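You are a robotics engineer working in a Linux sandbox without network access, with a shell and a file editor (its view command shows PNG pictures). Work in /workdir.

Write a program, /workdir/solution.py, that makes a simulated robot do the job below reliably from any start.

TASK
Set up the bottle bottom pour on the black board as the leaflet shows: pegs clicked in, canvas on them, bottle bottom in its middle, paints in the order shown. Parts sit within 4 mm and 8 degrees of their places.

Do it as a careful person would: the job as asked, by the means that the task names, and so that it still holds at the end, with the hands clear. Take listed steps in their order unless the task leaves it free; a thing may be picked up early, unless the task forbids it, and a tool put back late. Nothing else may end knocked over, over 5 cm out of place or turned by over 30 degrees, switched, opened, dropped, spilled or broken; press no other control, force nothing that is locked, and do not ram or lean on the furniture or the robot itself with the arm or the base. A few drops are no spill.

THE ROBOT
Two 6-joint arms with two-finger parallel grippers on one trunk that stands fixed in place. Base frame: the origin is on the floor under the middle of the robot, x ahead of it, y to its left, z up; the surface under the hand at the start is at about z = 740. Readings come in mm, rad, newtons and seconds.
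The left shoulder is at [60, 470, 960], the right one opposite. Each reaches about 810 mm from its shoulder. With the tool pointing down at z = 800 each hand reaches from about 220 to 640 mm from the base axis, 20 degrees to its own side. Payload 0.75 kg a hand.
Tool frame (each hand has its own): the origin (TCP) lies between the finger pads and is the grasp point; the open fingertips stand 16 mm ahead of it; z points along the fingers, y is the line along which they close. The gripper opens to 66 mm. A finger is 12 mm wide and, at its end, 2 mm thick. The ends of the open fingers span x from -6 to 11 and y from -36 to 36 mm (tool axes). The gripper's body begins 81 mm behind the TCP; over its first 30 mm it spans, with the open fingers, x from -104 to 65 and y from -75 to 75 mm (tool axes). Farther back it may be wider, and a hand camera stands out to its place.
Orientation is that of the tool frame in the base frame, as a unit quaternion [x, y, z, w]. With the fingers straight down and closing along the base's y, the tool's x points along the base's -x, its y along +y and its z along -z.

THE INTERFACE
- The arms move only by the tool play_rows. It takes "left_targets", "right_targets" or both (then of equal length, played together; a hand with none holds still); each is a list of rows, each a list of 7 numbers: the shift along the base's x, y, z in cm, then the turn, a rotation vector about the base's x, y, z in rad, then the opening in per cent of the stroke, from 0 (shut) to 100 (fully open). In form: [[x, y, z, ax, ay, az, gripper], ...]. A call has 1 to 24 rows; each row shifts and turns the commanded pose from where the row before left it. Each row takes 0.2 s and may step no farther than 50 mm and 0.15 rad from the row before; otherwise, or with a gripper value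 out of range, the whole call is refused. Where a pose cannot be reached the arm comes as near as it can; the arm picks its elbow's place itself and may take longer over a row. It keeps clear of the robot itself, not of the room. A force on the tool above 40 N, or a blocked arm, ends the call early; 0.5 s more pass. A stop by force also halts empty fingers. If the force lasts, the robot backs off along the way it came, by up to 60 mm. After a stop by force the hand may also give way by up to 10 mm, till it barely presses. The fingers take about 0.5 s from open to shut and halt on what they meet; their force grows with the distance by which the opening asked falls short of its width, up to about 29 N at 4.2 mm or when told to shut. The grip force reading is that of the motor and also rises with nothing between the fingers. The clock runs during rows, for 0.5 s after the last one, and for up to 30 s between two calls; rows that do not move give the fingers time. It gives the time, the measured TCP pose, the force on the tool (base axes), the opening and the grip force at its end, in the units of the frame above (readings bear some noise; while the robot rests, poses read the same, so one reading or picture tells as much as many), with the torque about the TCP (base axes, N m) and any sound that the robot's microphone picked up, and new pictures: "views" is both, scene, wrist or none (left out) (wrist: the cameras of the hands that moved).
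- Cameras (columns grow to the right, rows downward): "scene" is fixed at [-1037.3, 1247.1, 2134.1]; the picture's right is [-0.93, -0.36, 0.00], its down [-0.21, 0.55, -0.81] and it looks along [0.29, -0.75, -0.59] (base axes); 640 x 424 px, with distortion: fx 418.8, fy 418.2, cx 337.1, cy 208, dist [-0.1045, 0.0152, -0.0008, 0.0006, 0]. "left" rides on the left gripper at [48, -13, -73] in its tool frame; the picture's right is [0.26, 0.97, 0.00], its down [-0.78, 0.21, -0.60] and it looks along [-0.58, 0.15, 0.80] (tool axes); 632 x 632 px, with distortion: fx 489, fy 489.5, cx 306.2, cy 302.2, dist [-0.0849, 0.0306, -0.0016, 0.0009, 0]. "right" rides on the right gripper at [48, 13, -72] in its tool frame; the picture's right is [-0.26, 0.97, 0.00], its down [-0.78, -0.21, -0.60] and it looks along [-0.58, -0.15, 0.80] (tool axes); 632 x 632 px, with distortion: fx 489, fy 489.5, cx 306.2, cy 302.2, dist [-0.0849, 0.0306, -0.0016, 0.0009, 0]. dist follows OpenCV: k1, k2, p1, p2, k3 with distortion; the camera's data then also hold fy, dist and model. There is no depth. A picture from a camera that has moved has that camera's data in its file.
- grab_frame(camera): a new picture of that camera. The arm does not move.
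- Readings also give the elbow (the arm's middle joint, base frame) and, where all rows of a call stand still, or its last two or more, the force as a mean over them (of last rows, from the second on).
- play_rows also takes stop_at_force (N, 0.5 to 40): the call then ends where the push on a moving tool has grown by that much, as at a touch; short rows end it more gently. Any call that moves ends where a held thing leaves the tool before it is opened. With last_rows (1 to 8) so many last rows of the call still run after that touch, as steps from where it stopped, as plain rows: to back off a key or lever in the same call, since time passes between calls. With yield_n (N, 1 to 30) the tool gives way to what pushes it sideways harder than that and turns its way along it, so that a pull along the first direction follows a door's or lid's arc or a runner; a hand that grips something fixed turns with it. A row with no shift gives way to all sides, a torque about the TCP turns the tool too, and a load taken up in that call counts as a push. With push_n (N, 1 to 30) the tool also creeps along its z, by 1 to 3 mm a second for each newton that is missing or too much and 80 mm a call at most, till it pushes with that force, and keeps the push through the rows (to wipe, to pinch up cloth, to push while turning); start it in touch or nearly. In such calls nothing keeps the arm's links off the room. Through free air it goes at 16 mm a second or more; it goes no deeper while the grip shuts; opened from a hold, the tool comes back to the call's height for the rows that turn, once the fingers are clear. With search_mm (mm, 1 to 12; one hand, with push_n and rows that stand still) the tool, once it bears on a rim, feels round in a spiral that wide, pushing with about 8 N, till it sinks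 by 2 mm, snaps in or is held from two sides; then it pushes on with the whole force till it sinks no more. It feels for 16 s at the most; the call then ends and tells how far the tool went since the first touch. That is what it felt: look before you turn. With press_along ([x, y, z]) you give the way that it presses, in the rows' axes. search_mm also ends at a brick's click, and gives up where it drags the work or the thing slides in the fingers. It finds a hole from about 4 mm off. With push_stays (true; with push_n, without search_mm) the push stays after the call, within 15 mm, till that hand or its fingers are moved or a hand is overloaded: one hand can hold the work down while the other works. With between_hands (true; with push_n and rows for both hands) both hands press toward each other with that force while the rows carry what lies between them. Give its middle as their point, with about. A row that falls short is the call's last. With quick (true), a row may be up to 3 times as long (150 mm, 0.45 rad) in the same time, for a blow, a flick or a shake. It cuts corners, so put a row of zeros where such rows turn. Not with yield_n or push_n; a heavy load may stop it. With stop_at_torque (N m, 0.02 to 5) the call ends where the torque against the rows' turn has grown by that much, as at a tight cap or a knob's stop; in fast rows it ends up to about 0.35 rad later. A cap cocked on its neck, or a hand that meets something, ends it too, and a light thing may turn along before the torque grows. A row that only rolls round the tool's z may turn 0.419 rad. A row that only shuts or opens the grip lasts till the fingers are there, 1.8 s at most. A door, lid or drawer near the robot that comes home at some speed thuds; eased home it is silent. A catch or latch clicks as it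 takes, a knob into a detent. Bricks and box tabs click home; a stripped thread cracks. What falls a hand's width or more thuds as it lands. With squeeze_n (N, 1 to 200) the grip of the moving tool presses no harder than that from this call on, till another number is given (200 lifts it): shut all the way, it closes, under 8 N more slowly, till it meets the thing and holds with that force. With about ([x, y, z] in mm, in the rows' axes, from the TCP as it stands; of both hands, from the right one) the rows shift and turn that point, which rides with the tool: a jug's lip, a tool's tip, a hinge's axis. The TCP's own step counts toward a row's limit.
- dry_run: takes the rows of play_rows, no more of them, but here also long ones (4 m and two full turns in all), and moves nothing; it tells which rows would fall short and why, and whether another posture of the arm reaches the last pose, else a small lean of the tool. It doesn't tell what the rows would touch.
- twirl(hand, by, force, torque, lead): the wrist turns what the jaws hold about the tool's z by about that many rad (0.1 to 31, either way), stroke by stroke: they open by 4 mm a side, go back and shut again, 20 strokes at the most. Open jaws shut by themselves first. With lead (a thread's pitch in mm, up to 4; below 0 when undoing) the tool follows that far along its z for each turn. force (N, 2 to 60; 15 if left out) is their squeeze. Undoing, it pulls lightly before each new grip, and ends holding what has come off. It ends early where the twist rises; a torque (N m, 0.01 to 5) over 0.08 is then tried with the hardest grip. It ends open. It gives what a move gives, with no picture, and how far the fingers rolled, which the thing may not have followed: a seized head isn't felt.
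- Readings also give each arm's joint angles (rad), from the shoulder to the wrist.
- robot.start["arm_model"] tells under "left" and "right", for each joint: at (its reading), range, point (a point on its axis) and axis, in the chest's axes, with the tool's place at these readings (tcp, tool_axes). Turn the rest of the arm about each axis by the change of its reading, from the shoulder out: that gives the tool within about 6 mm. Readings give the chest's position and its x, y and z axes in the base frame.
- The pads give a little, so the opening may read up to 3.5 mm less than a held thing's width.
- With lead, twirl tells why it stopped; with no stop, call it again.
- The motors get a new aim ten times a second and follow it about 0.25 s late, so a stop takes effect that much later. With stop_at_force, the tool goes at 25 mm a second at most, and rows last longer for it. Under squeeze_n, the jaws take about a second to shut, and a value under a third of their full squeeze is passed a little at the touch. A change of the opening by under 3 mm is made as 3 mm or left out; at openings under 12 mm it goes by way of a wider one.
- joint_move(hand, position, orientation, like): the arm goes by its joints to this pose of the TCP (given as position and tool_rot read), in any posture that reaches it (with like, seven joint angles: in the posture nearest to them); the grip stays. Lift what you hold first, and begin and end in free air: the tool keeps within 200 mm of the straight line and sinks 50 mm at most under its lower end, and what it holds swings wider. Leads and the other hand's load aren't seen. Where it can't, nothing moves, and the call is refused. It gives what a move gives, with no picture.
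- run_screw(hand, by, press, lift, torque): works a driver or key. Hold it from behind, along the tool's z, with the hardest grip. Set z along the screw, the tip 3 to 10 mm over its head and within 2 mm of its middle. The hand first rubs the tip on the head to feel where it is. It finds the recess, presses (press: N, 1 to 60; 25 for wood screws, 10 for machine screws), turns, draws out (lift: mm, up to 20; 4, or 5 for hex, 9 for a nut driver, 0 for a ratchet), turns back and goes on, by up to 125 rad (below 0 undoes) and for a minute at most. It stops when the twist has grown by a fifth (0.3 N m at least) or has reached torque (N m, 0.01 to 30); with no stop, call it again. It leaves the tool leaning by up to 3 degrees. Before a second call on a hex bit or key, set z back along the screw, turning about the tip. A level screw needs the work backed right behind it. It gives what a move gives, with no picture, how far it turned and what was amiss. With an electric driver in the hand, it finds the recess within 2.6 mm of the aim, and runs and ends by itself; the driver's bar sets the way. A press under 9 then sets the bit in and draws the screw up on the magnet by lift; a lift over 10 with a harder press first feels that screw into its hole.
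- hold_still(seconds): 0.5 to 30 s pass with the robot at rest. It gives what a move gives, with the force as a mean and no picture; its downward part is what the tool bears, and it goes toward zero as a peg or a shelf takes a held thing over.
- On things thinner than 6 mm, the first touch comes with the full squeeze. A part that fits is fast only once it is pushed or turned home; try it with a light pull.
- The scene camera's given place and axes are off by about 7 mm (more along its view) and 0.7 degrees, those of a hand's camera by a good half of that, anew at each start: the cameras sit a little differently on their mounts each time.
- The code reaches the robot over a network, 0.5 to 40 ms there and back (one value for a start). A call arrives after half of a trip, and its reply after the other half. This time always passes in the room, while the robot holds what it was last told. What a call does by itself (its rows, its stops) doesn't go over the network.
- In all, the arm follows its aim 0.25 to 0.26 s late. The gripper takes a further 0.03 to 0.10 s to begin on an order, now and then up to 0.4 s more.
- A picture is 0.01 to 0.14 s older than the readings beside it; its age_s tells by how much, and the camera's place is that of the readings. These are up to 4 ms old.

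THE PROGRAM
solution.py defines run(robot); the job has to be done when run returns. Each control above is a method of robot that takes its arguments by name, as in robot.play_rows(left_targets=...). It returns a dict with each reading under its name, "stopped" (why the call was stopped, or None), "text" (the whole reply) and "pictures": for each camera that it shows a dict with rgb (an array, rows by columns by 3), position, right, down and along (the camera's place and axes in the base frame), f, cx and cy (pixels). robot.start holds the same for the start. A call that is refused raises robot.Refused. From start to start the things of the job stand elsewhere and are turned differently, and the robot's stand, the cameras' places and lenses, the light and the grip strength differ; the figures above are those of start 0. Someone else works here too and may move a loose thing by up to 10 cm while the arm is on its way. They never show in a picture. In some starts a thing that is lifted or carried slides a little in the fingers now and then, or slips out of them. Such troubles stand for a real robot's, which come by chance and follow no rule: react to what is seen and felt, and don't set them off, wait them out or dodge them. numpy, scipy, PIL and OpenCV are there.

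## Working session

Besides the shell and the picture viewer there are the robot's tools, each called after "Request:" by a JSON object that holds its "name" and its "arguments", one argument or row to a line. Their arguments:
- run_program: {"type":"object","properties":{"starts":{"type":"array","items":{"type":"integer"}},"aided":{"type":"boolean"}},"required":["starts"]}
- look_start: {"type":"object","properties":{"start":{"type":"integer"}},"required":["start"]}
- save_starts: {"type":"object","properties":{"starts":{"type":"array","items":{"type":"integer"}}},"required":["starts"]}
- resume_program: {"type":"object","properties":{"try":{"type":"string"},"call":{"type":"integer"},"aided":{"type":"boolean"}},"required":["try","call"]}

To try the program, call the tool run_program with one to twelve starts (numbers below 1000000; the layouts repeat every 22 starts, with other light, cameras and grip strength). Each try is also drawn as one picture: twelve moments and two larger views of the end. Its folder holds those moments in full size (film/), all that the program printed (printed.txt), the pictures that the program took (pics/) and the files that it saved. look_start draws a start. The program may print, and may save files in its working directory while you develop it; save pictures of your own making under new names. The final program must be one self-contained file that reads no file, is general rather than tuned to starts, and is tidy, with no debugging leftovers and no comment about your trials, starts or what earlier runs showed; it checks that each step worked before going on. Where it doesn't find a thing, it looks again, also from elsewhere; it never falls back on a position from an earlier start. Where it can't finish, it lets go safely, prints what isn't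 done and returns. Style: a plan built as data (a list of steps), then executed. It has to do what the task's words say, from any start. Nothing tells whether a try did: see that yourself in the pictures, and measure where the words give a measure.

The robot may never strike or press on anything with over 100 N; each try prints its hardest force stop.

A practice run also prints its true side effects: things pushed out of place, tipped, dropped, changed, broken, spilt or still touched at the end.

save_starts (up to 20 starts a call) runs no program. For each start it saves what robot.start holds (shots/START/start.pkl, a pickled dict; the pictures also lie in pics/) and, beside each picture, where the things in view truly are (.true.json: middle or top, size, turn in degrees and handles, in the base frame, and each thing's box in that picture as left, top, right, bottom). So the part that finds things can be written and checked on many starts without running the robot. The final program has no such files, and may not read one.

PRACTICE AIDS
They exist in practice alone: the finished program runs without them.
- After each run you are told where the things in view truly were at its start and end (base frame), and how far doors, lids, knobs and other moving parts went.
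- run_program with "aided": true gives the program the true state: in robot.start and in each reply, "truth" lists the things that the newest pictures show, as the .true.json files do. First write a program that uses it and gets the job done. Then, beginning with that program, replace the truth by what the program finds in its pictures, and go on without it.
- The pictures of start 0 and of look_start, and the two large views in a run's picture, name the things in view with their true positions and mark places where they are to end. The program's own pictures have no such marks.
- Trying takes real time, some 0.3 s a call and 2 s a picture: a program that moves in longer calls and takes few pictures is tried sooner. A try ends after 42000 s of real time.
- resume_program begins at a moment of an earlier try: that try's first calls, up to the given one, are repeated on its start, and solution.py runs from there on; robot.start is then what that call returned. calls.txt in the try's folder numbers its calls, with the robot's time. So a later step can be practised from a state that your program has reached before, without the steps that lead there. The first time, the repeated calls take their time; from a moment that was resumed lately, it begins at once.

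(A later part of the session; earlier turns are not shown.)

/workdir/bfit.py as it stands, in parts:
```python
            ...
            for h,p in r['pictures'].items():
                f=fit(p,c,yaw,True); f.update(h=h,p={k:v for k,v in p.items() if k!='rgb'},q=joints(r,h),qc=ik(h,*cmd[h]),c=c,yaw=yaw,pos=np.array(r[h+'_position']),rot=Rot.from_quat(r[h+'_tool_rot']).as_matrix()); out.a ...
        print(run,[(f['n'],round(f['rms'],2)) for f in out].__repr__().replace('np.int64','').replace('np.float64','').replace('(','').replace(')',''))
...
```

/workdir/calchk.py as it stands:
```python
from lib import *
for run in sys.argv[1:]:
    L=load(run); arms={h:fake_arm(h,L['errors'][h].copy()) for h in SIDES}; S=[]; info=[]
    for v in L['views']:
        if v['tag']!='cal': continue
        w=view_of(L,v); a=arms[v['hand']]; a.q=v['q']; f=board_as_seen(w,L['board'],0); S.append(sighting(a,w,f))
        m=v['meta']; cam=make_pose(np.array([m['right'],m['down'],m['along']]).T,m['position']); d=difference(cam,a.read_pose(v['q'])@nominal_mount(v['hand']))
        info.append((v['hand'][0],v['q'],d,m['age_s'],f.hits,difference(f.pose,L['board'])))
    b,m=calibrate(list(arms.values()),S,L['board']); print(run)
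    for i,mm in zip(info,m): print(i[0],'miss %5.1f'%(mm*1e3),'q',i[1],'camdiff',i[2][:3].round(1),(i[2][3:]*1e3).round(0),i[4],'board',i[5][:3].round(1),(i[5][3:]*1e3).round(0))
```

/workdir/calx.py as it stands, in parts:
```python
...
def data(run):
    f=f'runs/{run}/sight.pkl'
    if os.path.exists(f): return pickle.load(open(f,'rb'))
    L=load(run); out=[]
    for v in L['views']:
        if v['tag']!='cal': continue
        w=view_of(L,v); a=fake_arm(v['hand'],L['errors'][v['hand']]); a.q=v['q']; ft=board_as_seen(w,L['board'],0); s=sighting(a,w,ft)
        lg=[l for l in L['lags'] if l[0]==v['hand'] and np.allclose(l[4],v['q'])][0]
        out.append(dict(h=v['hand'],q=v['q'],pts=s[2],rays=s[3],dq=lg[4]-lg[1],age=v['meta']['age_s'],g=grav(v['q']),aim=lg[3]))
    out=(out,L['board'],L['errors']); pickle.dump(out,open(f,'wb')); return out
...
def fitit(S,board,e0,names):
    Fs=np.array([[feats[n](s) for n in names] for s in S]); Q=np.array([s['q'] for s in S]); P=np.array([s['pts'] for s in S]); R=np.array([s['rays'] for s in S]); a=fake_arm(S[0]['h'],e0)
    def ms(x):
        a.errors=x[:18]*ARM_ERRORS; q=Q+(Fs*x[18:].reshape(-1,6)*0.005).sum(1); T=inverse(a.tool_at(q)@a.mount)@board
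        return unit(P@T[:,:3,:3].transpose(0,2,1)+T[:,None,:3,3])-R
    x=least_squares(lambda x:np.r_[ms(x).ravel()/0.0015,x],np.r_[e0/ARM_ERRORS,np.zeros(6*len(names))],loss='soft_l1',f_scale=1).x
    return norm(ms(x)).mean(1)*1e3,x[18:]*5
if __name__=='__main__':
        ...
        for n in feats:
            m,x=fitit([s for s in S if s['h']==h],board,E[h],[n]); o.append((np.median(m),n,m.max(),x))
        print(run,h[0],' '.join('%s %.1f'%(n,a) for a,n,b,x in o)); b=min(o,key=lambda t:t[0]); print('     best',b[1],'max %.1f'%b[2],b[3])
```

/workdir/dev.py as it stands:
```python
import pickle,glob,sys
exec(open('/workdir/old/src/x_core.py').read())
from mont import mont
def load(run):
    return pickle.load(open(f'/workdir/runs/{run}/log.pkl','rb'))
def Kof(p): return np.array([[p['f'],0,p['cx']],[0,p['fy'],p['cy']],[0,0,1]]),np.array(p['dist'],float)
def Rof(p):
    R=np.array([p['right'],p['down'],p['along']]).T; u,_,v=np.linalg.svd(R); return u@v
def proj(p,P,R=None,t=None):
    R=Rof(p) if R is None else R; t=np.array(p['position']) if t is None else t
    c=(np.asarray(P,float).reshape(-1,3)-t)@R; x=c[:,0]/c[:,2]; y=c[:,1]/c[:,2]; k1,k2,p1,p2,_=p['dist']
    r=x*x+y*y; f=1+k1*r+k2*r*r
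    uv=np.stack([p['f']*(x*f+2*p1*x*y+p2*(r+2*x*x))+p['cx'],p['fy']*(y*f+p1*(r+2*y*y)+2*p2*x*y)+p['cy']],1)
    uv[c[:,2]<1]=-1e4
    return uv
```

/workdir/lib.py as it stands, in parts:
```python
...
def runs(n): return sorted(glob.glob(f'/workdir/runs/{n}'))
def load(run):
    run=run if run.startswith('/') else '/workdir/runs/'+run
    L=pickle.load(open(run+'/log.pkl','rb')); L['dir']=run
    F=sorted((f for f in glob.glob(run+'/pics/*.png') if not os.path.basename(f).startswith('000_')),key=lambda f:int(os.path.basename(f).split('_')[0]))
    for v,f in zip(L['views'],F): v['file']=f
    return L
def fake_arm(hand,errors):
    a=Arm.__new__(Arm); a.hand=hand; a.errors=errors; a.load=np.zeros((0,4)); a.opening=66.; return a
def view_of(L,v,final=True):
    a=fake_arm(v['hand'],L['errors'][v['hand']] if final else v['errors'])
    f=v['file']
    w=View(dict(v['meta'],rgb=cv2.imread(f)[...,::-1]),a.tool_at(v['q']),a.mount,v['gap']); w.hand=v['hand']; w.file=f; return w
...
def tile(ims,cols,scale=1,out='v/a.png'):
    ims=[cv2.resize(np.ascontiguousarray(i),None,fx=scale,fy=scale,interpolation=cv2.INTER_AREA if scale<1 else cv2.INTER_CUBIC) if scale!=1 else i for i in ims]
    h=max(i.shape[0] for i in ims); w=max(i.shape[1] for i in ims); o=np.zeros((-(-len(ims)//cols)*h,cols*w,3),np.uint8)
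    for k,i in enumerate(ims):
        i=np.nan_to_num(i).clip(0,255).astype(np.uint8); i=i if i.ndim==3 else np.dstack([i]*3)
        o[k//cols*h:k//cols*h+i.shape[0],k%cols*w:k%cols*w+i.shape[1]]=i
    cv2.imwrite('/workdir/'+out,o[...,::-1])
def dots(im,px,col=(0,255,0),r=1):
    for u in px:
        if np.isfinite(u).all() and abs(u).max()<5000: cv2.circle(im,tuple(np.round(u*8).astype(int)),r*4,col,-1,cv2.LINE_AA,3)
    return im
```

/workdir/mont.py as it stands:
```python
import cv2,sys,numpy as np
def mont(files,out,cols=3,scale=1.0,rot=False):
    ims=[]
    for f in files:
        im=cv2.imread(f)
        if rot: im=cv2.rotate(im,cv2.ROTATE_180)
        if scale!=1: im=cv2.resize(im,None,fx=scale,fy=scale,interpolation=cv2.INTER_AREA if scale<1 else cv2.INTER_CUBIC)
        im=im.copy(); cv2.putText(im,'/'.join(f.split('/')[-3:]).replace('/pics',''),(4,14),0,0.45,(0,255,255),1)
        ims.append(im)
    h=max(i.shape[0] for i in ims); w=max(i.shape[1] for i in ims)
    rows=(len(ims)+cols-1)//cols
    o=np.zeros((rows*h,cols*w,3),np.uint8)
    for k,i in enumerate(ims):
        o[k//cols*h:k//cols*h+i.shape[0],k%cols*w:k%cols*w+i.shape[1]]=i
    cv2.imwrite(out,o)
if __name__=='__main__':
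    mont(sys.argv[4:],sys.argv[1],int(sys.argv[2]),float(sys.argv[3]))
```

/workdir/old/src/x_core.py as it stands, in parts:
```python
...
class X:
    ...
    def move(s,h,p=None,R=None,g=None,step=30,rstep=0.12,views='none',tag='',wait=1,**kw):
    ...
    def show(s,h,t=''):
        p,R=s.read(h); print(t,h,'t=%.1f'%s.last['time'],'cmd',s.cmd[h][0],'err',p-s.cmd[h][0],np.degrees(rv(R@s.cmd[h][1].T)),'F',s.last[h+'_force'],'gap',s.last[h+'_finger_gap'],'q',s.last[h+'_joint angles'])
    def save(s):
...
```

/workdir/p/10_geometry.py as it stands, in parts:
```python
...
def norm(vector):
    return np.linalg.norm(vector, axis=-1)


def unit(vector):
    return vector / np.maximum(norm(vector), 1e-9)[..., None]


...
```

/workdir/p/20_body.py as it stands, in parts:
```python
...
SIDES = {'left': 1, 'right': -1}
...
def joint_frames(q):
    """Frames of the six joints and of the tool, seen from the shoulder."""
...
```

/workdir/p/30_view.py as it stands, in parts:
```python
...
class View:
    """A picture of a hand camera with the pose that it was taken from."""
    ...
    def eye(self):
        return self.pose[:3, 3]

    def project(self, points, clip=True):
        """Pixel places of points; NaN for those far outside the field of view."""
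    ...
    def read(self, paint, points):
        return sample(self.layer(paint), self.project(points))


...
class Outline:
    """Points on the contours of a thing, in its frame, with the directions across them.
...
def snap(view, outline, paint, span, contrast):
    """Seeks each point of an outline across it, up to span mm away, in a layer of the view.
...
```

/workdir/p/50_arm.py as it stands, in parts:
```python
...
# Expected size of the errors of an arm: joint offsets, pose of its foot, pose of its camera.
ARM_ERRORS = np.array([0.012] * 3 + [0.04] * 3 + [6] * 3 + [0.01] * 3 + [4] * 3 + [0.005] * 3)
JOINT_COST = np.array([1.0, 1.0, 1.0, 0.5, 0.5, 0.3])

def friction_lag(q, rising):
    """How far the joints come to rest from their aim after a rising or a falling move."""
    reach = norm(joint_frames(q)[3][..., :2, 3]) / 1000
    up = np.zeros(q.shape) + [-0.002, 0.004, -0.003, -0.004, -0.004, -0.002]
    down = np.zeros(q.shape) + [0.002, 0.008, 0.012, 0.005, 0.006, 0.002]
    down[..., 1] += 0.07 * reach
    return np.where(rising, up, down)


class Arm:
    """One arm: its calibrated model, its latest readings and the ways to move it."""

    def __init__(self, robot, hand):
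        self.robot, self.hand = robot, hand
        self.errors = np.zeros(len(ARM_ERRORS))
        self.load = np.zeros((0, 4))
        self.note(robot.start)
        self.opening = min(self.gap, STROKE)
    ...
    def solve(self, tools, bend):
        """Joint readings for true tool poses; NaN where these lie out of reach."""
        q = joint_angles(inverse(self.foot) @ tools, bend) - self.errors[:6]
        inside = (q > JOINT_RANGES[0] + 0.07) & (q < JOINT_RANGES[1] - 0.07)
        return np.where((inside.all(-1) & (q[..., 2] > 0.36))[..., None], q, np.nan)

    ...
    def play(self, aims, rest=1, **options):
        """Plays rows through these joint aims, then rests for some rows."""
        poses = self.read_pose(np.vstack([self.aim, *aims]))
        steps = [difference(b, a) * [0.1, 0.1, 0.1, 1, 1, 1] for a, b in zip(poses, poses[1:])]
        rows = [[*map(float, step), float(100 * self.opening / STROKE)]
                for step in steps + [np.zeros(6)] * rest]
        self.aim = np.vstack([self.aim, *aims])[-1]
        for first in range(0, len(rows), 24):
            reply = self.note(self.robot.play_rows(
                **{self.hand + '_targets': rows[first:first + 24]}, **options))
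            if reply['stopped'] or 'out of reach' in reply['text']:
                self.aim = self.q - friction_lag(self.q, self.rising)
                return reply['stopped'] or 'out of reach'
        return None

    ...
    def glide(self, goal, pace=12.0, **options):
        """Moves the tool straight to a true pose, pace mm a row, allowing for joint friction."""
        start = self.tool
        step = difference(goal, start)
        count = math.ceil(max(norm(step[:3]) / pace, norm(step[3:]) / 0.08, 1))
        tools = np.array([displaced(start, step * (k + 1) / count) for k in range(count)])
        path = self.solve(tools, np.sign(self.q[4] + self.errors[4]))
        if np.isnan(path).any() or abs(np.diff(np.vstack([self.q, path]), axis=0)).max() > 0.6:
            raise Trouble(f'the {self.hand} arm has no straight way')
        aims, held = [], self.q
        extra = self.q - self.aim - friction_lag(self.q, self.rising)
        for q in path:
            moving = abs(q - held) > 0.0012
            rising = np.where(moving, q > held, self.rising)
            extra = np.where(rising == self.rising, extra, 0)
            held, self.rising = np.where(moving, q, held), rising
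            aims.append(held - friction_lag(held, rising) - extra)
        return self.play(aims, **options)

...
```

```bash
cd /workdir; python - <<'E'
from lib import *
L=load('012_start43')
for i,(n,k,r,t,tag) in enumerate(L['log']):
    if r.get('stopped'): 
        print(i,n,tag,r['stopped'],r['text'][:200].replace('\n',' '))
        for n,k,r,t,tag in L['log'][i-2:i+2]:
            if 'time' in r: print('   ',n,k.get('like') and np.array(k['like']),[ (h[0],r[h+'_joint angles'],r[h+'_force'],r[h+'_position']) for h in SIDES if h==k.get('hand') or h+'_targets' in k])
L=load('012_start40'); print(L['lags'][-1])
R=[r for run in runs('012_*') for r in load(run)['rests']]
R=np.array([[q0,q,aim,q1,q2] for h,q0,q,aim,q1,q2 in R]); d=(R[:,4]-R[:,2])*1e3; mv=R[:,1]-R[:,0]; q=R[:,4]
print('creep after return',np.percentile(abs(R[:,4]-R[:,3]).max(1)*1e3,[50,90,99]))
reach=norm(joint_frames(q)[3][:,:2,3])/1000; fore=np.sin(q[:,1]+q[:,2])
for j in range(6):
    for s in (1,-1):
        m=(mv[:,j]*s>0.03)&(q[:,2]>0.6)&(abs(q[:,4])>.4); A=np.c_[np.ones(m.sum()),reach[m],fore[m]]; c=np.linalg.lstsq(A,d[m,j],rcond=None)[0]
        print(j,s,m.sum(),'med %.1f sd %.1f'%(np.median(d[m,j]),d[m,j].std()),c,'res %.1f'%(d[m,j]-A@c).std())
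m=q[:,2]<0.6; o=np.argsort(R[m,2,2]); print(np.c_[R[m,2,2],mv[m,2],d[m,1],d[m,2]][o][::3].T)
E
python calchk.py 012_start43 012_start38| cut -c1-175 | awk '$3>3.5 || NF<3'
```

```text
25 play_rows cal stopped in row 2 (left hand): the force on the tool passed its limit at 40 N (the readings are from after the stop); the commanded pose is now the measured one time: 31.8 left_position: [432.4, 20.2, 968.7] left_tool_rot: [0.044, 0.9, -0.324, -0.289] left_force: [-2.6, 0.9, 0.1] left_mean force: [-33.18, 22.02, 2.45] left_wrist_torque: [0.04, 0.06, -0.1] lef
    joint_move [ 0.93  1.01  0.    0.38  0.07  1.67 -0.68] [('l', [0.934, 1.019, 0.0, 0.384, 0.063, 1.676, -0.688], [-14.5, 19.1, -3.2], [403.4, -15.8, 917.4])]
    joint_move [0.61 1.1  0.   0.36 0.92 1.79 0.68] [('l', [0.613, 1.07, 0.0, 0.375, 0.908, 1.784, 0.675], [-31.5, 21.9, 2.3], [432.1, 21.0, 965.1])]
    play_rows None [('l', [0.613, 1.072, 0.0, 0.36, 0.911, 1.787, 0.688], [-2.6, 0.9, 0.1], [432.4, 20.2, 968.7])]
('left', array([-0.76,  0.72,  0.66,  0.23,  1.2 ,  2.64]), array([-0.76,  0.47,  0.66,  0.23,  1.2 ,  2.64]), array([-0.76,  0.43,  0.66,  0.23,  1.2 ,  2.64]), array([-0.76,  0.47,  0.67,  0.23,  1.2 ,  2.64]))
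creep after return [ 3.57  9.48 24.  ]
0 1 171 med -2.6 sd 1.5 [-0.79 -0.13 -1.85] res 1.5
0 -1 172 med 2.5 sd 1.3 [ 3.53  0.28 -1.3 ] res 1.3
1 1 185 med 3.1 sd 3.2 [-4.72 26.86 -2.49] res 2.0
1 -1 128 med 23.8 sd 10.0 [ 17.68  85.99 -14.55] res 2.1
2 1 146 med -1.1 sd 2.5 [-5.65  4.81  3.39] res 2.4
2 -1 175 med 12.3 sd 2.9 [ 6.42 -2.7   7.66] res 2.8
3 1 171 med -3.4 sd 4.6 [-6.46 -2.47  4.52] res 4.6
3 -1 161 med 3.4 sd 4.9 [ 8.74 -3.42 -4.26] res 4.8
4 1 134 med -3.5 sd 3.3 [-9.44 -5.68  8.73] res 3.1
4 -1 193 med 4.8 sd 3.1 [ 1.44 -3.42  5.28] res 3.0
5 1 171 med -2.6 sd 4.3 [-8.18 -2.08  6.64] res 4.3
5 -1 180 med 2.9 sd 3.8 [-0.48  4.72  1.78] res 3.8
[[  0.35   0.37   0.38   0.39   0.42   0.46   0.47   0.49   0.5    0.52]
 [ -0.23  -0.28  -0.45  -0.02  -0.2   -0.49  -0.5    0.02  -0.39  -0.28]
 [ 13.7   13.36   7.53   8.8    8.95  15.84   1.22  49.41  13.11  11.42]
 [ 12.73   1.94  -0.66  25.1   11.04  -3.74  24.88 -12.99   3.68   3.63]]
012_start43
l miss   3.8 q [-1.    0.52  1.32 -0.09  0.52 -2.53] camdiff [0.9 0.7 0.2] [ 2. -0.  1.] 207 board [ 0.2  0.6 -2.5] [8. 8. 2.]
l miss   3.6 q [-1.25  0.92  0.41  0.79  1.56  2.05] camdiff [0.7 0.5 0.2] [1. 1. 1.] 283 board [ 1.5 -0.6 -1.2] [  5. -11.  -4.]
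l miss  16.6 q [-0.61  1.07  0.36 -0.91  1.79 -0.69] camdiff [1.1 0.5 0.3] [1. 2. 2.] 270 board [ 1.6 -5.1  0.7] [ -8.  15. -10.]
l miss   4.1 q [-0.69  0.17  2.17 -1.88  0.77  0.01] camdiff [0.6 0.7 0.1] [2. 0. 1.] 263 board [ 1.3 -0.   1. ] [ 2. 10.  3.]
l miss   3.9 q [-0.85  0.35  1.88  1.77  0.09  0.58] camdiff [ 0.7  0.7 -0.1] [ 2.  1. -1.] 283 board [ 0.8 -1.1  0.1] [-9.  3. -1.]
l miss   6.0 q [-0.39  0.59  1.53  1.77 -1.39  2.7 ] camdiff [0.9 0.8 0.3] [ 1. -0.  1.] 230 board [-0.9  1.7 -0.6] [-9. 15. -0.]
l miss   4.4 q [-1.56  0.58  1.53 -1.77 -1.39 -2.18] camdiff [0.6 0.5 0.1] [ 0.  1. -0.] 205 board [-1.   0.8 -0.2] [ 11. -20.   0.]
012_start38
l miss   3.6 q [-0.6   1.13  0.38 -0.72  1.88  0.1 ] camdiff [ 0.2 -0.7  0.2] [-1.  0.  1.] 263 board [-0.2 -0.7  0.8] [-4.  8. -4.]
l miss   4.9 q [-1.34  1.12  0.38  0.73  1.88  0.43] camdiff [-0.5 -0.4  0.2] [-1. -0. -1.] 249 board [ 1.5 -0.3 -0. ] [ 7. -9. -4.]
```

```bash
cd /workdir; sed -i "s/lg=\[l for l in L\['lags'\] if l\[0\]==v\['hand'\] and np.allclose(l\[4\],v\['q'\])\]\[0\]/lg=[l for l in L.get('rests',L['lags']) if l[0]==v['hand'] and np.allclose(l[-1],v['q'])][0]/; s/if s\['h'\]==h\]/if s['h']==h and s['q'][2]>0.45]/" calx.py; python calx.py 012_start43 012_start38 012_start34 012_start37; python - <<'E'
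exec(open('dev.py').read())
F=pickle.load(open('runs/006_start0/fits.pkl','rb'))
for f in F[:26:2]: print(((f['q']-f['qc'])*1e3).round(0),f['q'].round(1))
E
```

```text
012_start43 l none 1.8 sag 1.7 gsign 1.8 dir 1.6 vel 1.6 agevel 1.5 gain 1.8 sin 1.4 cos 1.4 sin2 1.8 cos2 1.7
     best cos max 5.2 [ 1.83 -4.05 -4.36 -2.68 -2.03 -0.28]
012_start43 r none 0.7 sag 0.6 gsign 0.7 dir 0.7 vel 0.6 agevel 0.6 gain 0.5 sin 0.5 cos 0.6 sin2 0.6 cos2 0.7
     best sin max 1.2 [-0.11 -0.47 -0.85 -0.46  0.56 -0.5 ]
012_start38 l none 1.1 sag 1.1 gsign 1.2 dir 0.7 vel 0.8 agevel 0.8 gain 0.9 sin 0.8 cos 1.0 sin2 1.3 cos2 1.0
     best dir max 1.2 [-0.5  -0.86  0.44 -1.28 -1.03 -0.03]
012_start38 r none 0.5 sag 0.4 gsign 0.5 dir 0.5 vel 0.3 agevel 0.4 gain 0.4 sin 0.4 cos 0.5 sin2 0.3 cos2 0.4
     best sin2 max 0.8 [-0.11  1.06  0.46 -0.26 -0.35 -0.09]
012_start34 l none 0.5 sag 0.4 gsign 0.4 dir 0.5 vel 0.4 agevel 0.4 gain 0.4 sin 0.4 cos 0.4 sin2 0.4 cos2 0.4
     best gain max 0.8 [-0.65 -0.53 -0.99 -0.17 -0.41 -0.01]
012_start34 r none 1.0 sag 0.7 gsign 0.9 dir 0.6 vel 0.5 agevel 0.5 gain 0.5 sin 0.6 cos 0.7 sin2 0.8 cos2 0.7
     best vel max 1.3 [-0.23  3.53  0.78 -0.99 -2.75 -0.09]
012_start37 l none 0.5 sag 0.5 gsign 0.6 dir 0.5 vel 0.4 agevel 0.5 gain 0.4 sin 0.4 cos 0.5 sin2 0.5 cos2 0.6
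     best gain max 0.6 [ 0.69 -0.15  0.86 -0.28  0.46 -0.31]
012_start37 r none 0.7 sag 0.9 gsign 1.0 dir 0.7 vel 0.8 agevel 0.8 gain 0.7 sin 0.7 cos 0.9 sin2 1.0 cos2 0.8
     best none max 6.9 [0. 0. 0. 0. 0. 0.]
[ -5.  14. -48.  36.  56. -24.] [-0.9  0.8  0.8 -0.1  1.2 -2.7]
[-15.  36. -29.  83.  20. -84.] [-0.7  0.6  1.2 -0.7  0.7 -2.4]
[  9.   9.  -5. -18.   6.  19.] [-1.3  0.3  1.8  0.2  0.9 -0.8]
[  0. -21.  22.  -8.  -8.   5.] [-1.   0.8  0.9 -0.1  1.3 -0.6]
[ 10.  27. -22. -26.  39.  19.] [-1.   0.5  1.5 -0.1  1.2  0.4]
[ 11.  -1. -26. -25.  43.   4.] [-0.9  0.6  1.2 -0.   1.4  0.6]
[ 12.  15. -49. -23.  59.   5.] [-0.9  0.9  0.7 -0.1  1.6  0.9]
[ 11.   9. -37. -20.  63.   4.] [-0.8  0.4  1.4 -0.1  1.3  1. ]
[ 12.  10. -47. -20.  64.   4.] [-0.7  0.5  1.2 -0.   1.4  1.2]
[ -1.  36. -43. -77.  55.  81.] [-1.3  0.7  1.4  1.1  0.8  1.6]
[  1.  50. -63. -48.  72.  56.] [-1.2  0.6  1.3  0.7  1.   1.6]
[ -2.  35. -47.   8.  81.  -7.] [-0.7  0.3  1.7 -0.1  0.9  1.9]
[ -21.  112. -246.   48.  151.  -46.] [-0.7  1.   0.3 -0.2  1.5  2.6]
```

```bash
cd /workdir; python - <<'E'
from calx import *
run='012_start43'; S,board,E=data(run); S=[s for s in S if s['h']=='left']
for names in (['none'],['sag','gsign'],['sag','dir'],['sin','cos']):
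    T=[s for s in S if s['q'][2]>.45]; m,x=fitit(T,board,E['left'],names); print(names,m.round(1),x.round(1))
for s in S: print(s['q'],s['dq'].round(2),s['age'])
print(E['left']/ARM_ERRORS); print(E['right']/ARM_ERRORS)
L=load(run)
for i,(n,k,r,t,tag) in enumerate(L['log'][:60]):
    if n=='play_rows' and 'left_targets' in k: print(i,np.array(r['left_joint angles'])-L['log'][i-1][2]['left_joint angles'],r['left_force'],[t for t in L['log'][i+1][2].get('truth',[]) if 'black' in t['name']][:1].__repr__()[30:80])
E
```

```text
['none'] [1.6 1.7 6.2 1.7 1.3 2.3 6.1 1.8 4.4 2.1 0.5] [0. 0. 0. 0. 0. 0.]
['sag', 'gsign'] [0.8 1.7 1.5 3.9 1.2 2.8 1.7 1.5 2.8 1.8 1.2] [  0.    0.1  -3.9 -12.1  -9.4   3.6  -0.   -0.4   0.8   1.    3.2  -3. ]
['sag', 'dir'] [0.9 1.5 1.1 1.6 1.3 1.6 0.8 1.3 1.3 1.3 1.6] [ 0.  -1.1  3.9 -2.8 -1.8  4.5  0.5  1.7  1.9 -1.   1.8 -0.8]
['sin', 'cos'] [1.1 1.1 1.4 1.  0.8 1.5 6.5 1.3 1.5 0.9 0.9] [  7.5   2.6 -10.8  -1.2   2.3   2.4  -1.6   4.4  -0.4  -2.   -1.6  -0.3]
[-0.71  0.14  1.52 -0.6   0.78 -1.88] [-0.35  0.31 -0.35 -0.3  -0.16 -0.94] 0.026
[-1.    0.52  1.32 -0.09  0.52 -2.53] [-0.29  0.38 -0.2   0.51 -0.26 -0.64] 0.026
[-1.31  0.9   0.49  0.15  1.46 -1.71] [-0.16  0.19 -0.42  0.12  0.47  0.41] 0.052
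[-1.25  0.92  0.41  0.79  1.56  2.05] [ 0.02  0.02 -0.01  0.21  0.02  1.24] 0.039
[-0.61  1.07  0.36 -0.91  1.79 -0.69] [ 0.32  0.05 -0.01 -0.84  0.11 -1.36] 0.022
[-0.4   0.67  1.31 -1.2   1.53 -0.31] [ 0.11 -0.22  0.49 -0.15 -0.14  0.2 ] 0.035
[-0.69  0.17  2.17 -1.88  0.77  0.01] [-0.15 -0.25  0.43 -0.34 -0.38  0.16] 0.022
[-0.85  0.22  1.71  0.15  0.3   2.64] [-0.08  0.03 -0.23  1.01 -0.24  1.3 ] 0.045
[-0.85  0.35  1.88  1.77  0.09  0.58] [-0.    0.06  0.08  0.81 -0.1  -1.02] 0.035
[-1.55  0.5   1.73  1.57  1.23  1.09] [-0.35  0.07 -0.08 -0.09  0.58  0.24] 0.041
[-0.39  0.59  1.53  1.77 -1.39  2.7 ] [ 0.39  0.03 -0.07  0.08 -0.87  0.52] 0.034
[-1.56  0.58  1.53 -1.77 -1.39 -2.18] [-0.29 -0.   -0.   -0.89 -0.   -1.22] 0.037
[-1.17  0.14  2.28 -0.78 -0.73 -2.74] [ 0.19 -0.22  0.37  0.49  0.33 -0.28] 0.037
[-0.41  5.73 -1.88  1.86  1.02  0.5   0.28 -0.36  0.74 -2.5  -1.96 -0.33  1.67 -2.68 -2.07 -2.15 -0.39  0.13]
[ 1.02 -0.31 -0.15 -1.15 -0.48 -1.39 -0.28  0.36 -0.13 -0.34  0.37  0.82  0.13 -0.08 -1.02 -0.69 -0.65 -0.14]
3 [-0.   -0.01  0.    0.01  0.   -0.01 -0.01] [10.2, -1.3, 4.3] ', 'centre': [442.0, -54.0, 750.0], 'size': [300.0
9 [ 0.  0.  0. -0.  0.  0.  0.] [-9.1, 9.2, -3.4] ', 'centre': [442.0, -54.0, 750.0], 'size': [300.0
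12 [ 0.  0.  0. -0. -0. -0.  0.] [-7.1, 13.2, 0.6] ', 'centre': [442.0, -54.0, 750.0], 'size': [300.0
16 [ 0.    0.    0.   -0.01 -0.    0.   -0.  ] [-5.6, 22.0, -4.4] ', 'centre': [442.0, -54.0, 750.0], 'size': [300.0
21 [ 0.   -0.01  0.    0.   -0.01  0.   -0.01] [-5.7, 20.2, -6.6] ', 'centre': [442.0, -54.0, 750.0], 'size': [300.0
25 [ 0.    0.    0.   -0.02  0.    0.    0.01] [-2.6, 0.9, 0.1] ', 'centre': [442.0, -54.0, 750.0], 'size': [300.0
29 [ 0.   -0.    0.    0.01  0.    0.   -0.  ] [17.2, -7.4, -3.6] ', 'centre': [442.0, -54.0, 750.0], 'size': [300.0
33 [ 0. -0.  0.  0.  0. -0. -0.] [10.3, -6.5, -4.8] ', 'centre': [442.0, -54.0, 750.0], 'size': [300.0
37 [ 0.  0.  0.  0. -0. -0. -0.] [-7.7, 8.1, 0.0] ', 'centre': [442.0, -54.0, 750.0], 'size': [300.0
41 [ 0.  0.  0.  0.  0. -0.  0.] [0.4, -0.5, 1.8] ', 'centre': [442.0, -54.0, 750.0], 'size': [300.0
45 [ 0.  0.  0. -0.  0.  0.  0.] [1.0, 11.5, 1.5] ', 'centre': [442.0, -54.0, 750.0], 'size': [300.0
50 [-0.  0.  0.  0.  0. -0. -0.] [-14.0, 4.1, 1.5] ', 'centre': [442.0, -54.0, 750.0], 'size': [300.0
56 [ 0. -0.  0.  0.  0.  0.  0.] [0.7, -15.2, -4.5] ', 'centre': [442.0, -54.0, 750.0], 'size': [300.0
```

```bash
cd /workdir; cat > calx2.py <<'E'
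from calx import *
import calx
old=ARM_ERRORS.copy()
ARM_ERRORS[:]=[0.04]*6+[8]*3+[0.02]*3+[5]*3+[0.007]*3
for run in [os.path.basename(r) for r in runs('012_*')]:
    if run.endswith('40'): continue
    S,board,E=data(run)
    for h in SIDES:
        T=[s for s in S if s['h']==h and s['q'][2]>.45]; o=[]
        for n in ('none','sag','gsign','dir'):
            m,x=fitit(T,board,E[h],[n]); o.append('%s %.1f/%.1f'%(n,np.median(m),m.max()))
            if n=='none': e=calx.LAST.copy()
            if n=='sag': xs=x
        print(run[-2:],h[0],' '.join(o),(e[:6]*100).round(1),e[6:9].round(0),(e[9:12]*100).round(1),e[12:15].round(0),(e[15:]*100).round(1),xs[1:5].round(0))
E
sed -i 's/^    return norm(ms(x))/    global LAST; LAST=x[:18]*ARM_ERRORS\n    return norm(ms(x))/' calx.py; python calx2.py
```

```text
34 l none 0.4/1.0 sag 0.4/1.0 gsign 0.4/0.9 dir 0.5/0.8 [ 0.2  0.4 -0.5 -0.9 -0.8 -4.8] [ 0.  4. -0.] [ 0.  -0.1  0. ] [-4.  0. -0.] [ 0.7  0.3 -0.1] [ 0.  0. -0. -0.]
34 r none 1.0/1.8 sag 0.7/1.1 gsign 0.9/1.4 dir 0.6/0.9 [-0.9  0.6 -0.1  4.3 -3.9  0.6] [-4.  1.  0.] [-0.  -0.5 -0.2] [ 1. -3.  3.] [-0.1 -0.4  0. ] [-0. -3.  2.  3.]
35 l none 0.5/2.8 sag 0.6/2.5 gsign 0.6/2.7 dir 0.5/2.5 [ 0.6 -0.7  0.2 -2.9  1.5  3.4] [ 4. -0.  1.] [-0.   0.8  0.1] [ 4. -0. -6.] [-0.1  0.1  0.1] [-1.  0. -0. -0.]
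35 r none 0.5/0.9 sag 0.3/0.7 gsign 0.4/0.9 dir 0.3/0.8 [ 1.3 -0.3  0.6 -5.7 -1.6  0.2] [-4.  1. -0.] [-0.2  0.   0.3] [1. 0. 3.] [-0.6 -0.4  0. ] [ 0. -0. -2. -1.]
36 l none 0.6/1.4 sag 0.6/1.3 gsign 0.6/1.2 dir 0.5/1.2 [-1.1 -0.2 -0.3  6.3  0.  -1.1] [-2. -1. -1.] [ 0.1  0.6 -0.3] [-3.  0.  3.] [ 0.3  0.7 -0. ] [-0.  1.  0. -0.]
36 r none 0.5/1.2 sag 0.5/0.8 gsign 0.5/1.2 dir 0.4/0.7 [ 0.2 -0.7  0.2  0.7 -1.2 -2.6] [ 2.  1. -0.] [-0.3  0.3  0. ] [ 6.  1. -5.] [-0.2 -0.5 -0.1] [-1.  2.  1.  0.]
37 l none 0.6/0.9 sag 0.5/0.9 gsign 0.6/0.9 dir 0.4/0.7 [ 0.1  0.5  0.2 -0.5 -2.4  1.4] [-3.  2.  1.] [-0.1 -0.3  0. ] [ 4. -0. -7.] [-0.6  0.4  0. ] [-1.  0.  1.  0.]
37 r none 0.7/6.9 sag 0.9/4.9 gsign 1.0/5.9 dir 0.8/5.6 [-1.8 -0.1  0.1  6.9  0.9  3.6] [ 3. -2. -1.] [ 0.7  0.1 -0.4] [ 1.  3. -1.] [ 0.  -0.2  0.1] [ 2. -2.  3.  4.]
38 l none 1.1/2.6 sag 1.1/1.6 gsign 1.2/2.1 dir 0.8/1.2 [ 1.1  0.4 -0.5 -5.9 -4.1  7.9] [1. 1. 0.] [-0.8  0.2  0.3] [ 0.  2. -0.] [0.4 0.  0.1] [-1. -1. -6. -3.]
38 r none 0.5/0.8 sag 0.4/0.8 gsign 0.5/0.8 dir 0.5/0.8 [-1.  -0.1 -0.6  0.9 -0.6 -2.6] [-0. -1. -1.] [ 0.2  0.3 -0.2] [3. 1. 6.] [-0.  -0.4 -0.1] [ 1. -0.  0.  0.]
39 l none 0.4/0.6 sag 0.2/0.6 gsign 0.3/0.6 dir 0.3/0.4 [ 0.6 -0.  -0.6 -3.3 -2.1 -6.3] [-1.  2. -0.] [-0.5  0.5  0.2] [ 0. -5.  1.] [-1.   0.1 -0.1] [ 0. -1.  0.  0.]
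39 r none 0.5/0.7 sag 0.4/0.6 gsign 0.5/0.5 dir 0.4/0.7 [-0.8 -0.3  0.7  2.6 -2.2  0.3] [ 0. -2.  1.] [ 0.1  0.1 -0.2] [3. 2. 2.] [-0.  0.  0.] [ 0.  1. -0. -0.]
41 l none 0.5/1.1 sag 0.5/1.3 gsign 0.5/1.3 dir 0.5/0.9 [-1.4  0.1 -0.2  5.8 -1.   4.3] [-1. -1. -0.] [ 0.4 -0.1 -0.3] [-11.   0.   7.] [-0.4  0.   0.1] [-0. -1. -1. -1.]
41 r none 0.6/0.9 sag 0.6/0.9 gsign 0.6/0.9 dir 0.4/0.6 [ 0.9 -0.3 -0.6 -2.1 -1.1  4.2] [ 1.  1. -0.] [-0.   0.8  0.2] [ 0.  1. -1.] [-0.4 -0.7  0.1] [-0. -1. -1. -0.]
42 l none 0.6/1.3 sag 0.5/1.6 gsign 0.6/1.3 dir 0.5/1.2 [ 1.   0.3  0.5 -0.1  1.9  9.6] [1. 1. 1.] [-0.4 -0.1  0.2] [0. 2. 2.] [ 0.3 -0.2  0.1] [-1. -0. -0. -0.]
42 r none 0.8/1.7 sag 0.7/1.5 gsign 0.8/1.3 dir 0.7/1.0 [-0.3  0.6 -0.6  4.  -2.9  4.4] [-1. -1.  0.] [ 0.3 -0.1 -0.1] [ 4. -1. -4.] [0.6 0.1 0.1] [-1. -0.  2.  1.]
43 l none 1.8/6.1 sag 1.7/4.1 gsign 1.8/7.2 dir 1.6/2.2 [-1.   1.8  0.   7.3  4.1  1.5] [ 6. -4.  2.] [-0.2 -0.6 -0.2] [  5. -10.  -8.] [-0.8  0.3  0.1] [  1.  -3. -13.  -7.]
43 r none 0.7/1.3 sag 0.6/1.0 gsign 0.7/1.0 dir 0.7/0.9 [ 1.7 -0.5 -0.2 -4.6 -1.9 -5.5] [-2.  2. -1.] [-0.4  0.4  0.4] [ 1. -0. -4.] [-0.4 -0.3 -0.1] [-1.  1.  0. -1.]
```

```bash
cd /workdir; python - <<'E'
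s=open('p/50_arm.py').read()
s=s.replace("ARM_ERRORS = np.array([0.012] * 3 + [0.04] * 3 + [6] * 3 + [0.01] * 3 + [4] * 3 + [0.005] * 3)","ARM_ERRORS = np.array([0.012] * 3 + [0.04] * 3 + [4] * 3 + [0.005] * 3 + [4] * 3 + [0.004] * 3)")
a=s.index("def friction_lag"); b=s.index("class Arm")
s=s[:a]+'''def friction_lag(q, rising):
    """How far the joints come to rest from their aim after a rising or a falling move."""
    reach = norm(joint_frames(q)[3][:2, 3]) / 1000
    up = [-0.0025, 0.027 * reach - 0.007, -0.001, -0.0035, -0.0035, -0.0025]
    down = [0.0025, 0.086 * reach + 0.005, 0.012, 0.0035, 0.005, 0.003]
    return np.where(rising, up, down)


'''+s[b:]
s=s.replace("(q[..., 2] > 0.36)","(q[..., 2] > 0.5)")
s=s.replace("""        extra = self.q - self.aim - friction_lag(self.q, self.rising)
        for q in path:
            moving = abs(q - held) > 0.0012
            rising = np.where(moving, q > held, self.rising)
            extra = np.where(rising == self.rising, extra, 0)
            held, self.rising = np.where(moving, q, held), rising
            aims.append(held - friction_lag(held, rising) - extra)
""","""        extra = self.q - self.aim - friction_lag(self.q, self.rising)
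        for q in path:
            moving = abs(q - held) > 0.0012
            self.rising = np.where(moving, q > held, self.rising)
            held = np.where(moving, q, held)
            aims.append(held - friction_lag(held, self.rising) - extra)
""")
open('p/50_arm.py','w').write(s)
E
cat > fing2.py <<'E'
from calx import *
def dark(rgb): return -np.minimum(rgb.max(2),110)
G=np.array([[7.98,35.37,16],[7.97,32.94,16.08],[-1.47,32.78,15.92],[19.52,58.82,-40],[-20.94,38.04,-40]])
def fout(G):
    A,B,C,E,F=G; o=[]
    for s in (1,-1):
        for a,b,ts,out in ((A,E,np.linspace(.06,.8,12),[1,1,0]),(B,C,np.linspace(.25,.75,5),[0,-.3,1]),(C,F,np.linspace(.06,.8,12),[-.3,-1,0])):
            m=np.array([1,s,1]); n=len(ts); o.append(Outline((a+ts[:,None]*(b-a))*m,np.tile(unit(np.array(out)*m),(n,1)),np.tile(unit((b-a)*m),(n,1)),np.zeros(n)))
    return sum(o[1:],o[0])
D=[]; ims=[]
for run in runs('01[12]_*'):
    if run.endswith('40'): continue
    L=load(run)
    for h in SIDES:
        V=[v for v in L['views'] if v['hand']==h and v['tag']=='cal']; mx=np.max([cv2.imread(v['file'])[...,::-1] for v in V],0); a=fake_arm(h,L['errors'][h])
        w=View(dict(V[0]['meta'],rgb=mx),np.eye(4),a.mount,66.); w.fingers[:]=False; O=fout(G)
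        i,px,nr,c=snap(w,O,lambda r:-r.max(2),2.0,20); D.append((run[-2:],h,w,i,px,nr))
        if len(ims)<4 and run[-2:] in('43','33'): ims.append(dots(dots(mx.copy(),w.project(O.points),(255,0,0),2),px,(0,255,0),2))
tile(ims,2,1)
def res(g): O=fout(g.reshape(5,3)); return [((px-w.project(O.points[i]))*nr).sum(1) for r,h,w,i,px,nr in D]
g=least_squares(lambda g:np.r_[np.concatenate([r for r,d in zip(res(g),D) if d[0]>'33']),(g-G.ravel())*2],G.ravel(),loss='soft_l1').x; print(g.reshape(5,3))
print(' | '.join('%s%s n%d %.1f'%(d[0],d[1][0],len(r),np.median(abs(r))) for d,r in zip(D,res(g))))
E
python fing2.py
```

```text
[[  8.23  35.5   16.08]
 [  7.96  33.14  16.54]
 [ -1.84  33.11  16.56]
 [ 19.08  60.86 -39.88]
 [-22.08  38.75 -39.79]]
23l n50 2.5 | 23r n49 2.2 | 24l n49 0.6 | 24r n49 4.2 | 25l n51 0.7 | 25r n48 1.1 | 26l n51 0.7 | 26r n47 1.2 | 27l n49 3.7 | 27r n49 0.5 | 28l n47 0.5 | 28r n48 2.4 | 29l n44 3.1 | 29r n46 1.0 | 30l n49 2.0 | 30r n47 6.4 | 31l n48 1.8 | 31r n48 2.6 | 32l n47 4.3 | 32r n50 0.8 | 33l n50 2.6 | 33r n50 5.6 | 34l n48 1.0 | 34r n48 5.6 | 35l n51 0.7 | 35r n48 1.0 | 36l n47 0.5 | 36r n52 1.0 | 37l n52 0.5 | 37r n49 3.7 | 38l n49 1.5 | 38r n48 0.7 | 39l n49 1.1 | 39r n49 1.5 | 41l n43 0.3 | 41r n49 2.3 | 42l n48 0.4 | 42r n51 0.9 | 43l n48 5.7 | 43r n50 0.4
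```

View /workdir/v/a.png

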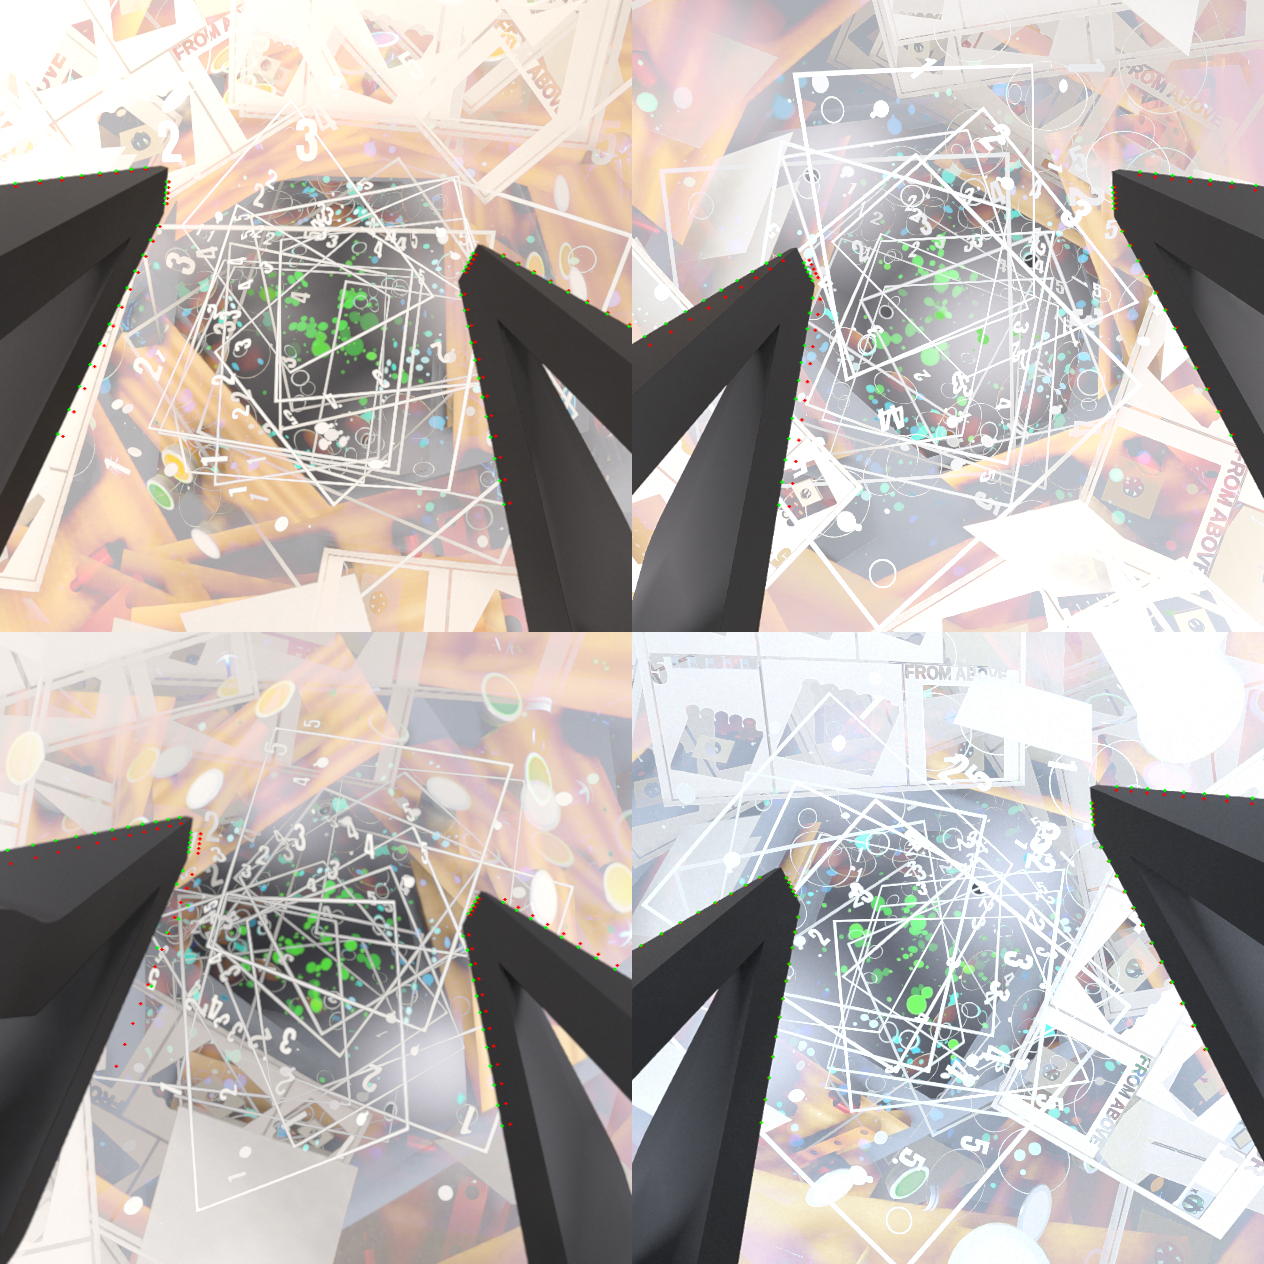

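```bash
cd /workdir; python - <<'E'
from lib import *
ims=[]
for run in runs('01[012]_*'):
    if run.endswith('40'): continue
    L=load(run); V=[v for v in L['views'] if v['tag']=='survey' and v['hand']=='right']
    ims.append(view_of(L,V[4]).rgb.copy()); cv2.putText(ims[-1],run[-2:],(5,50),0,2,(255,0,0),3)
tile(ims,6,0.41)
E
```

```text
(no output)
```

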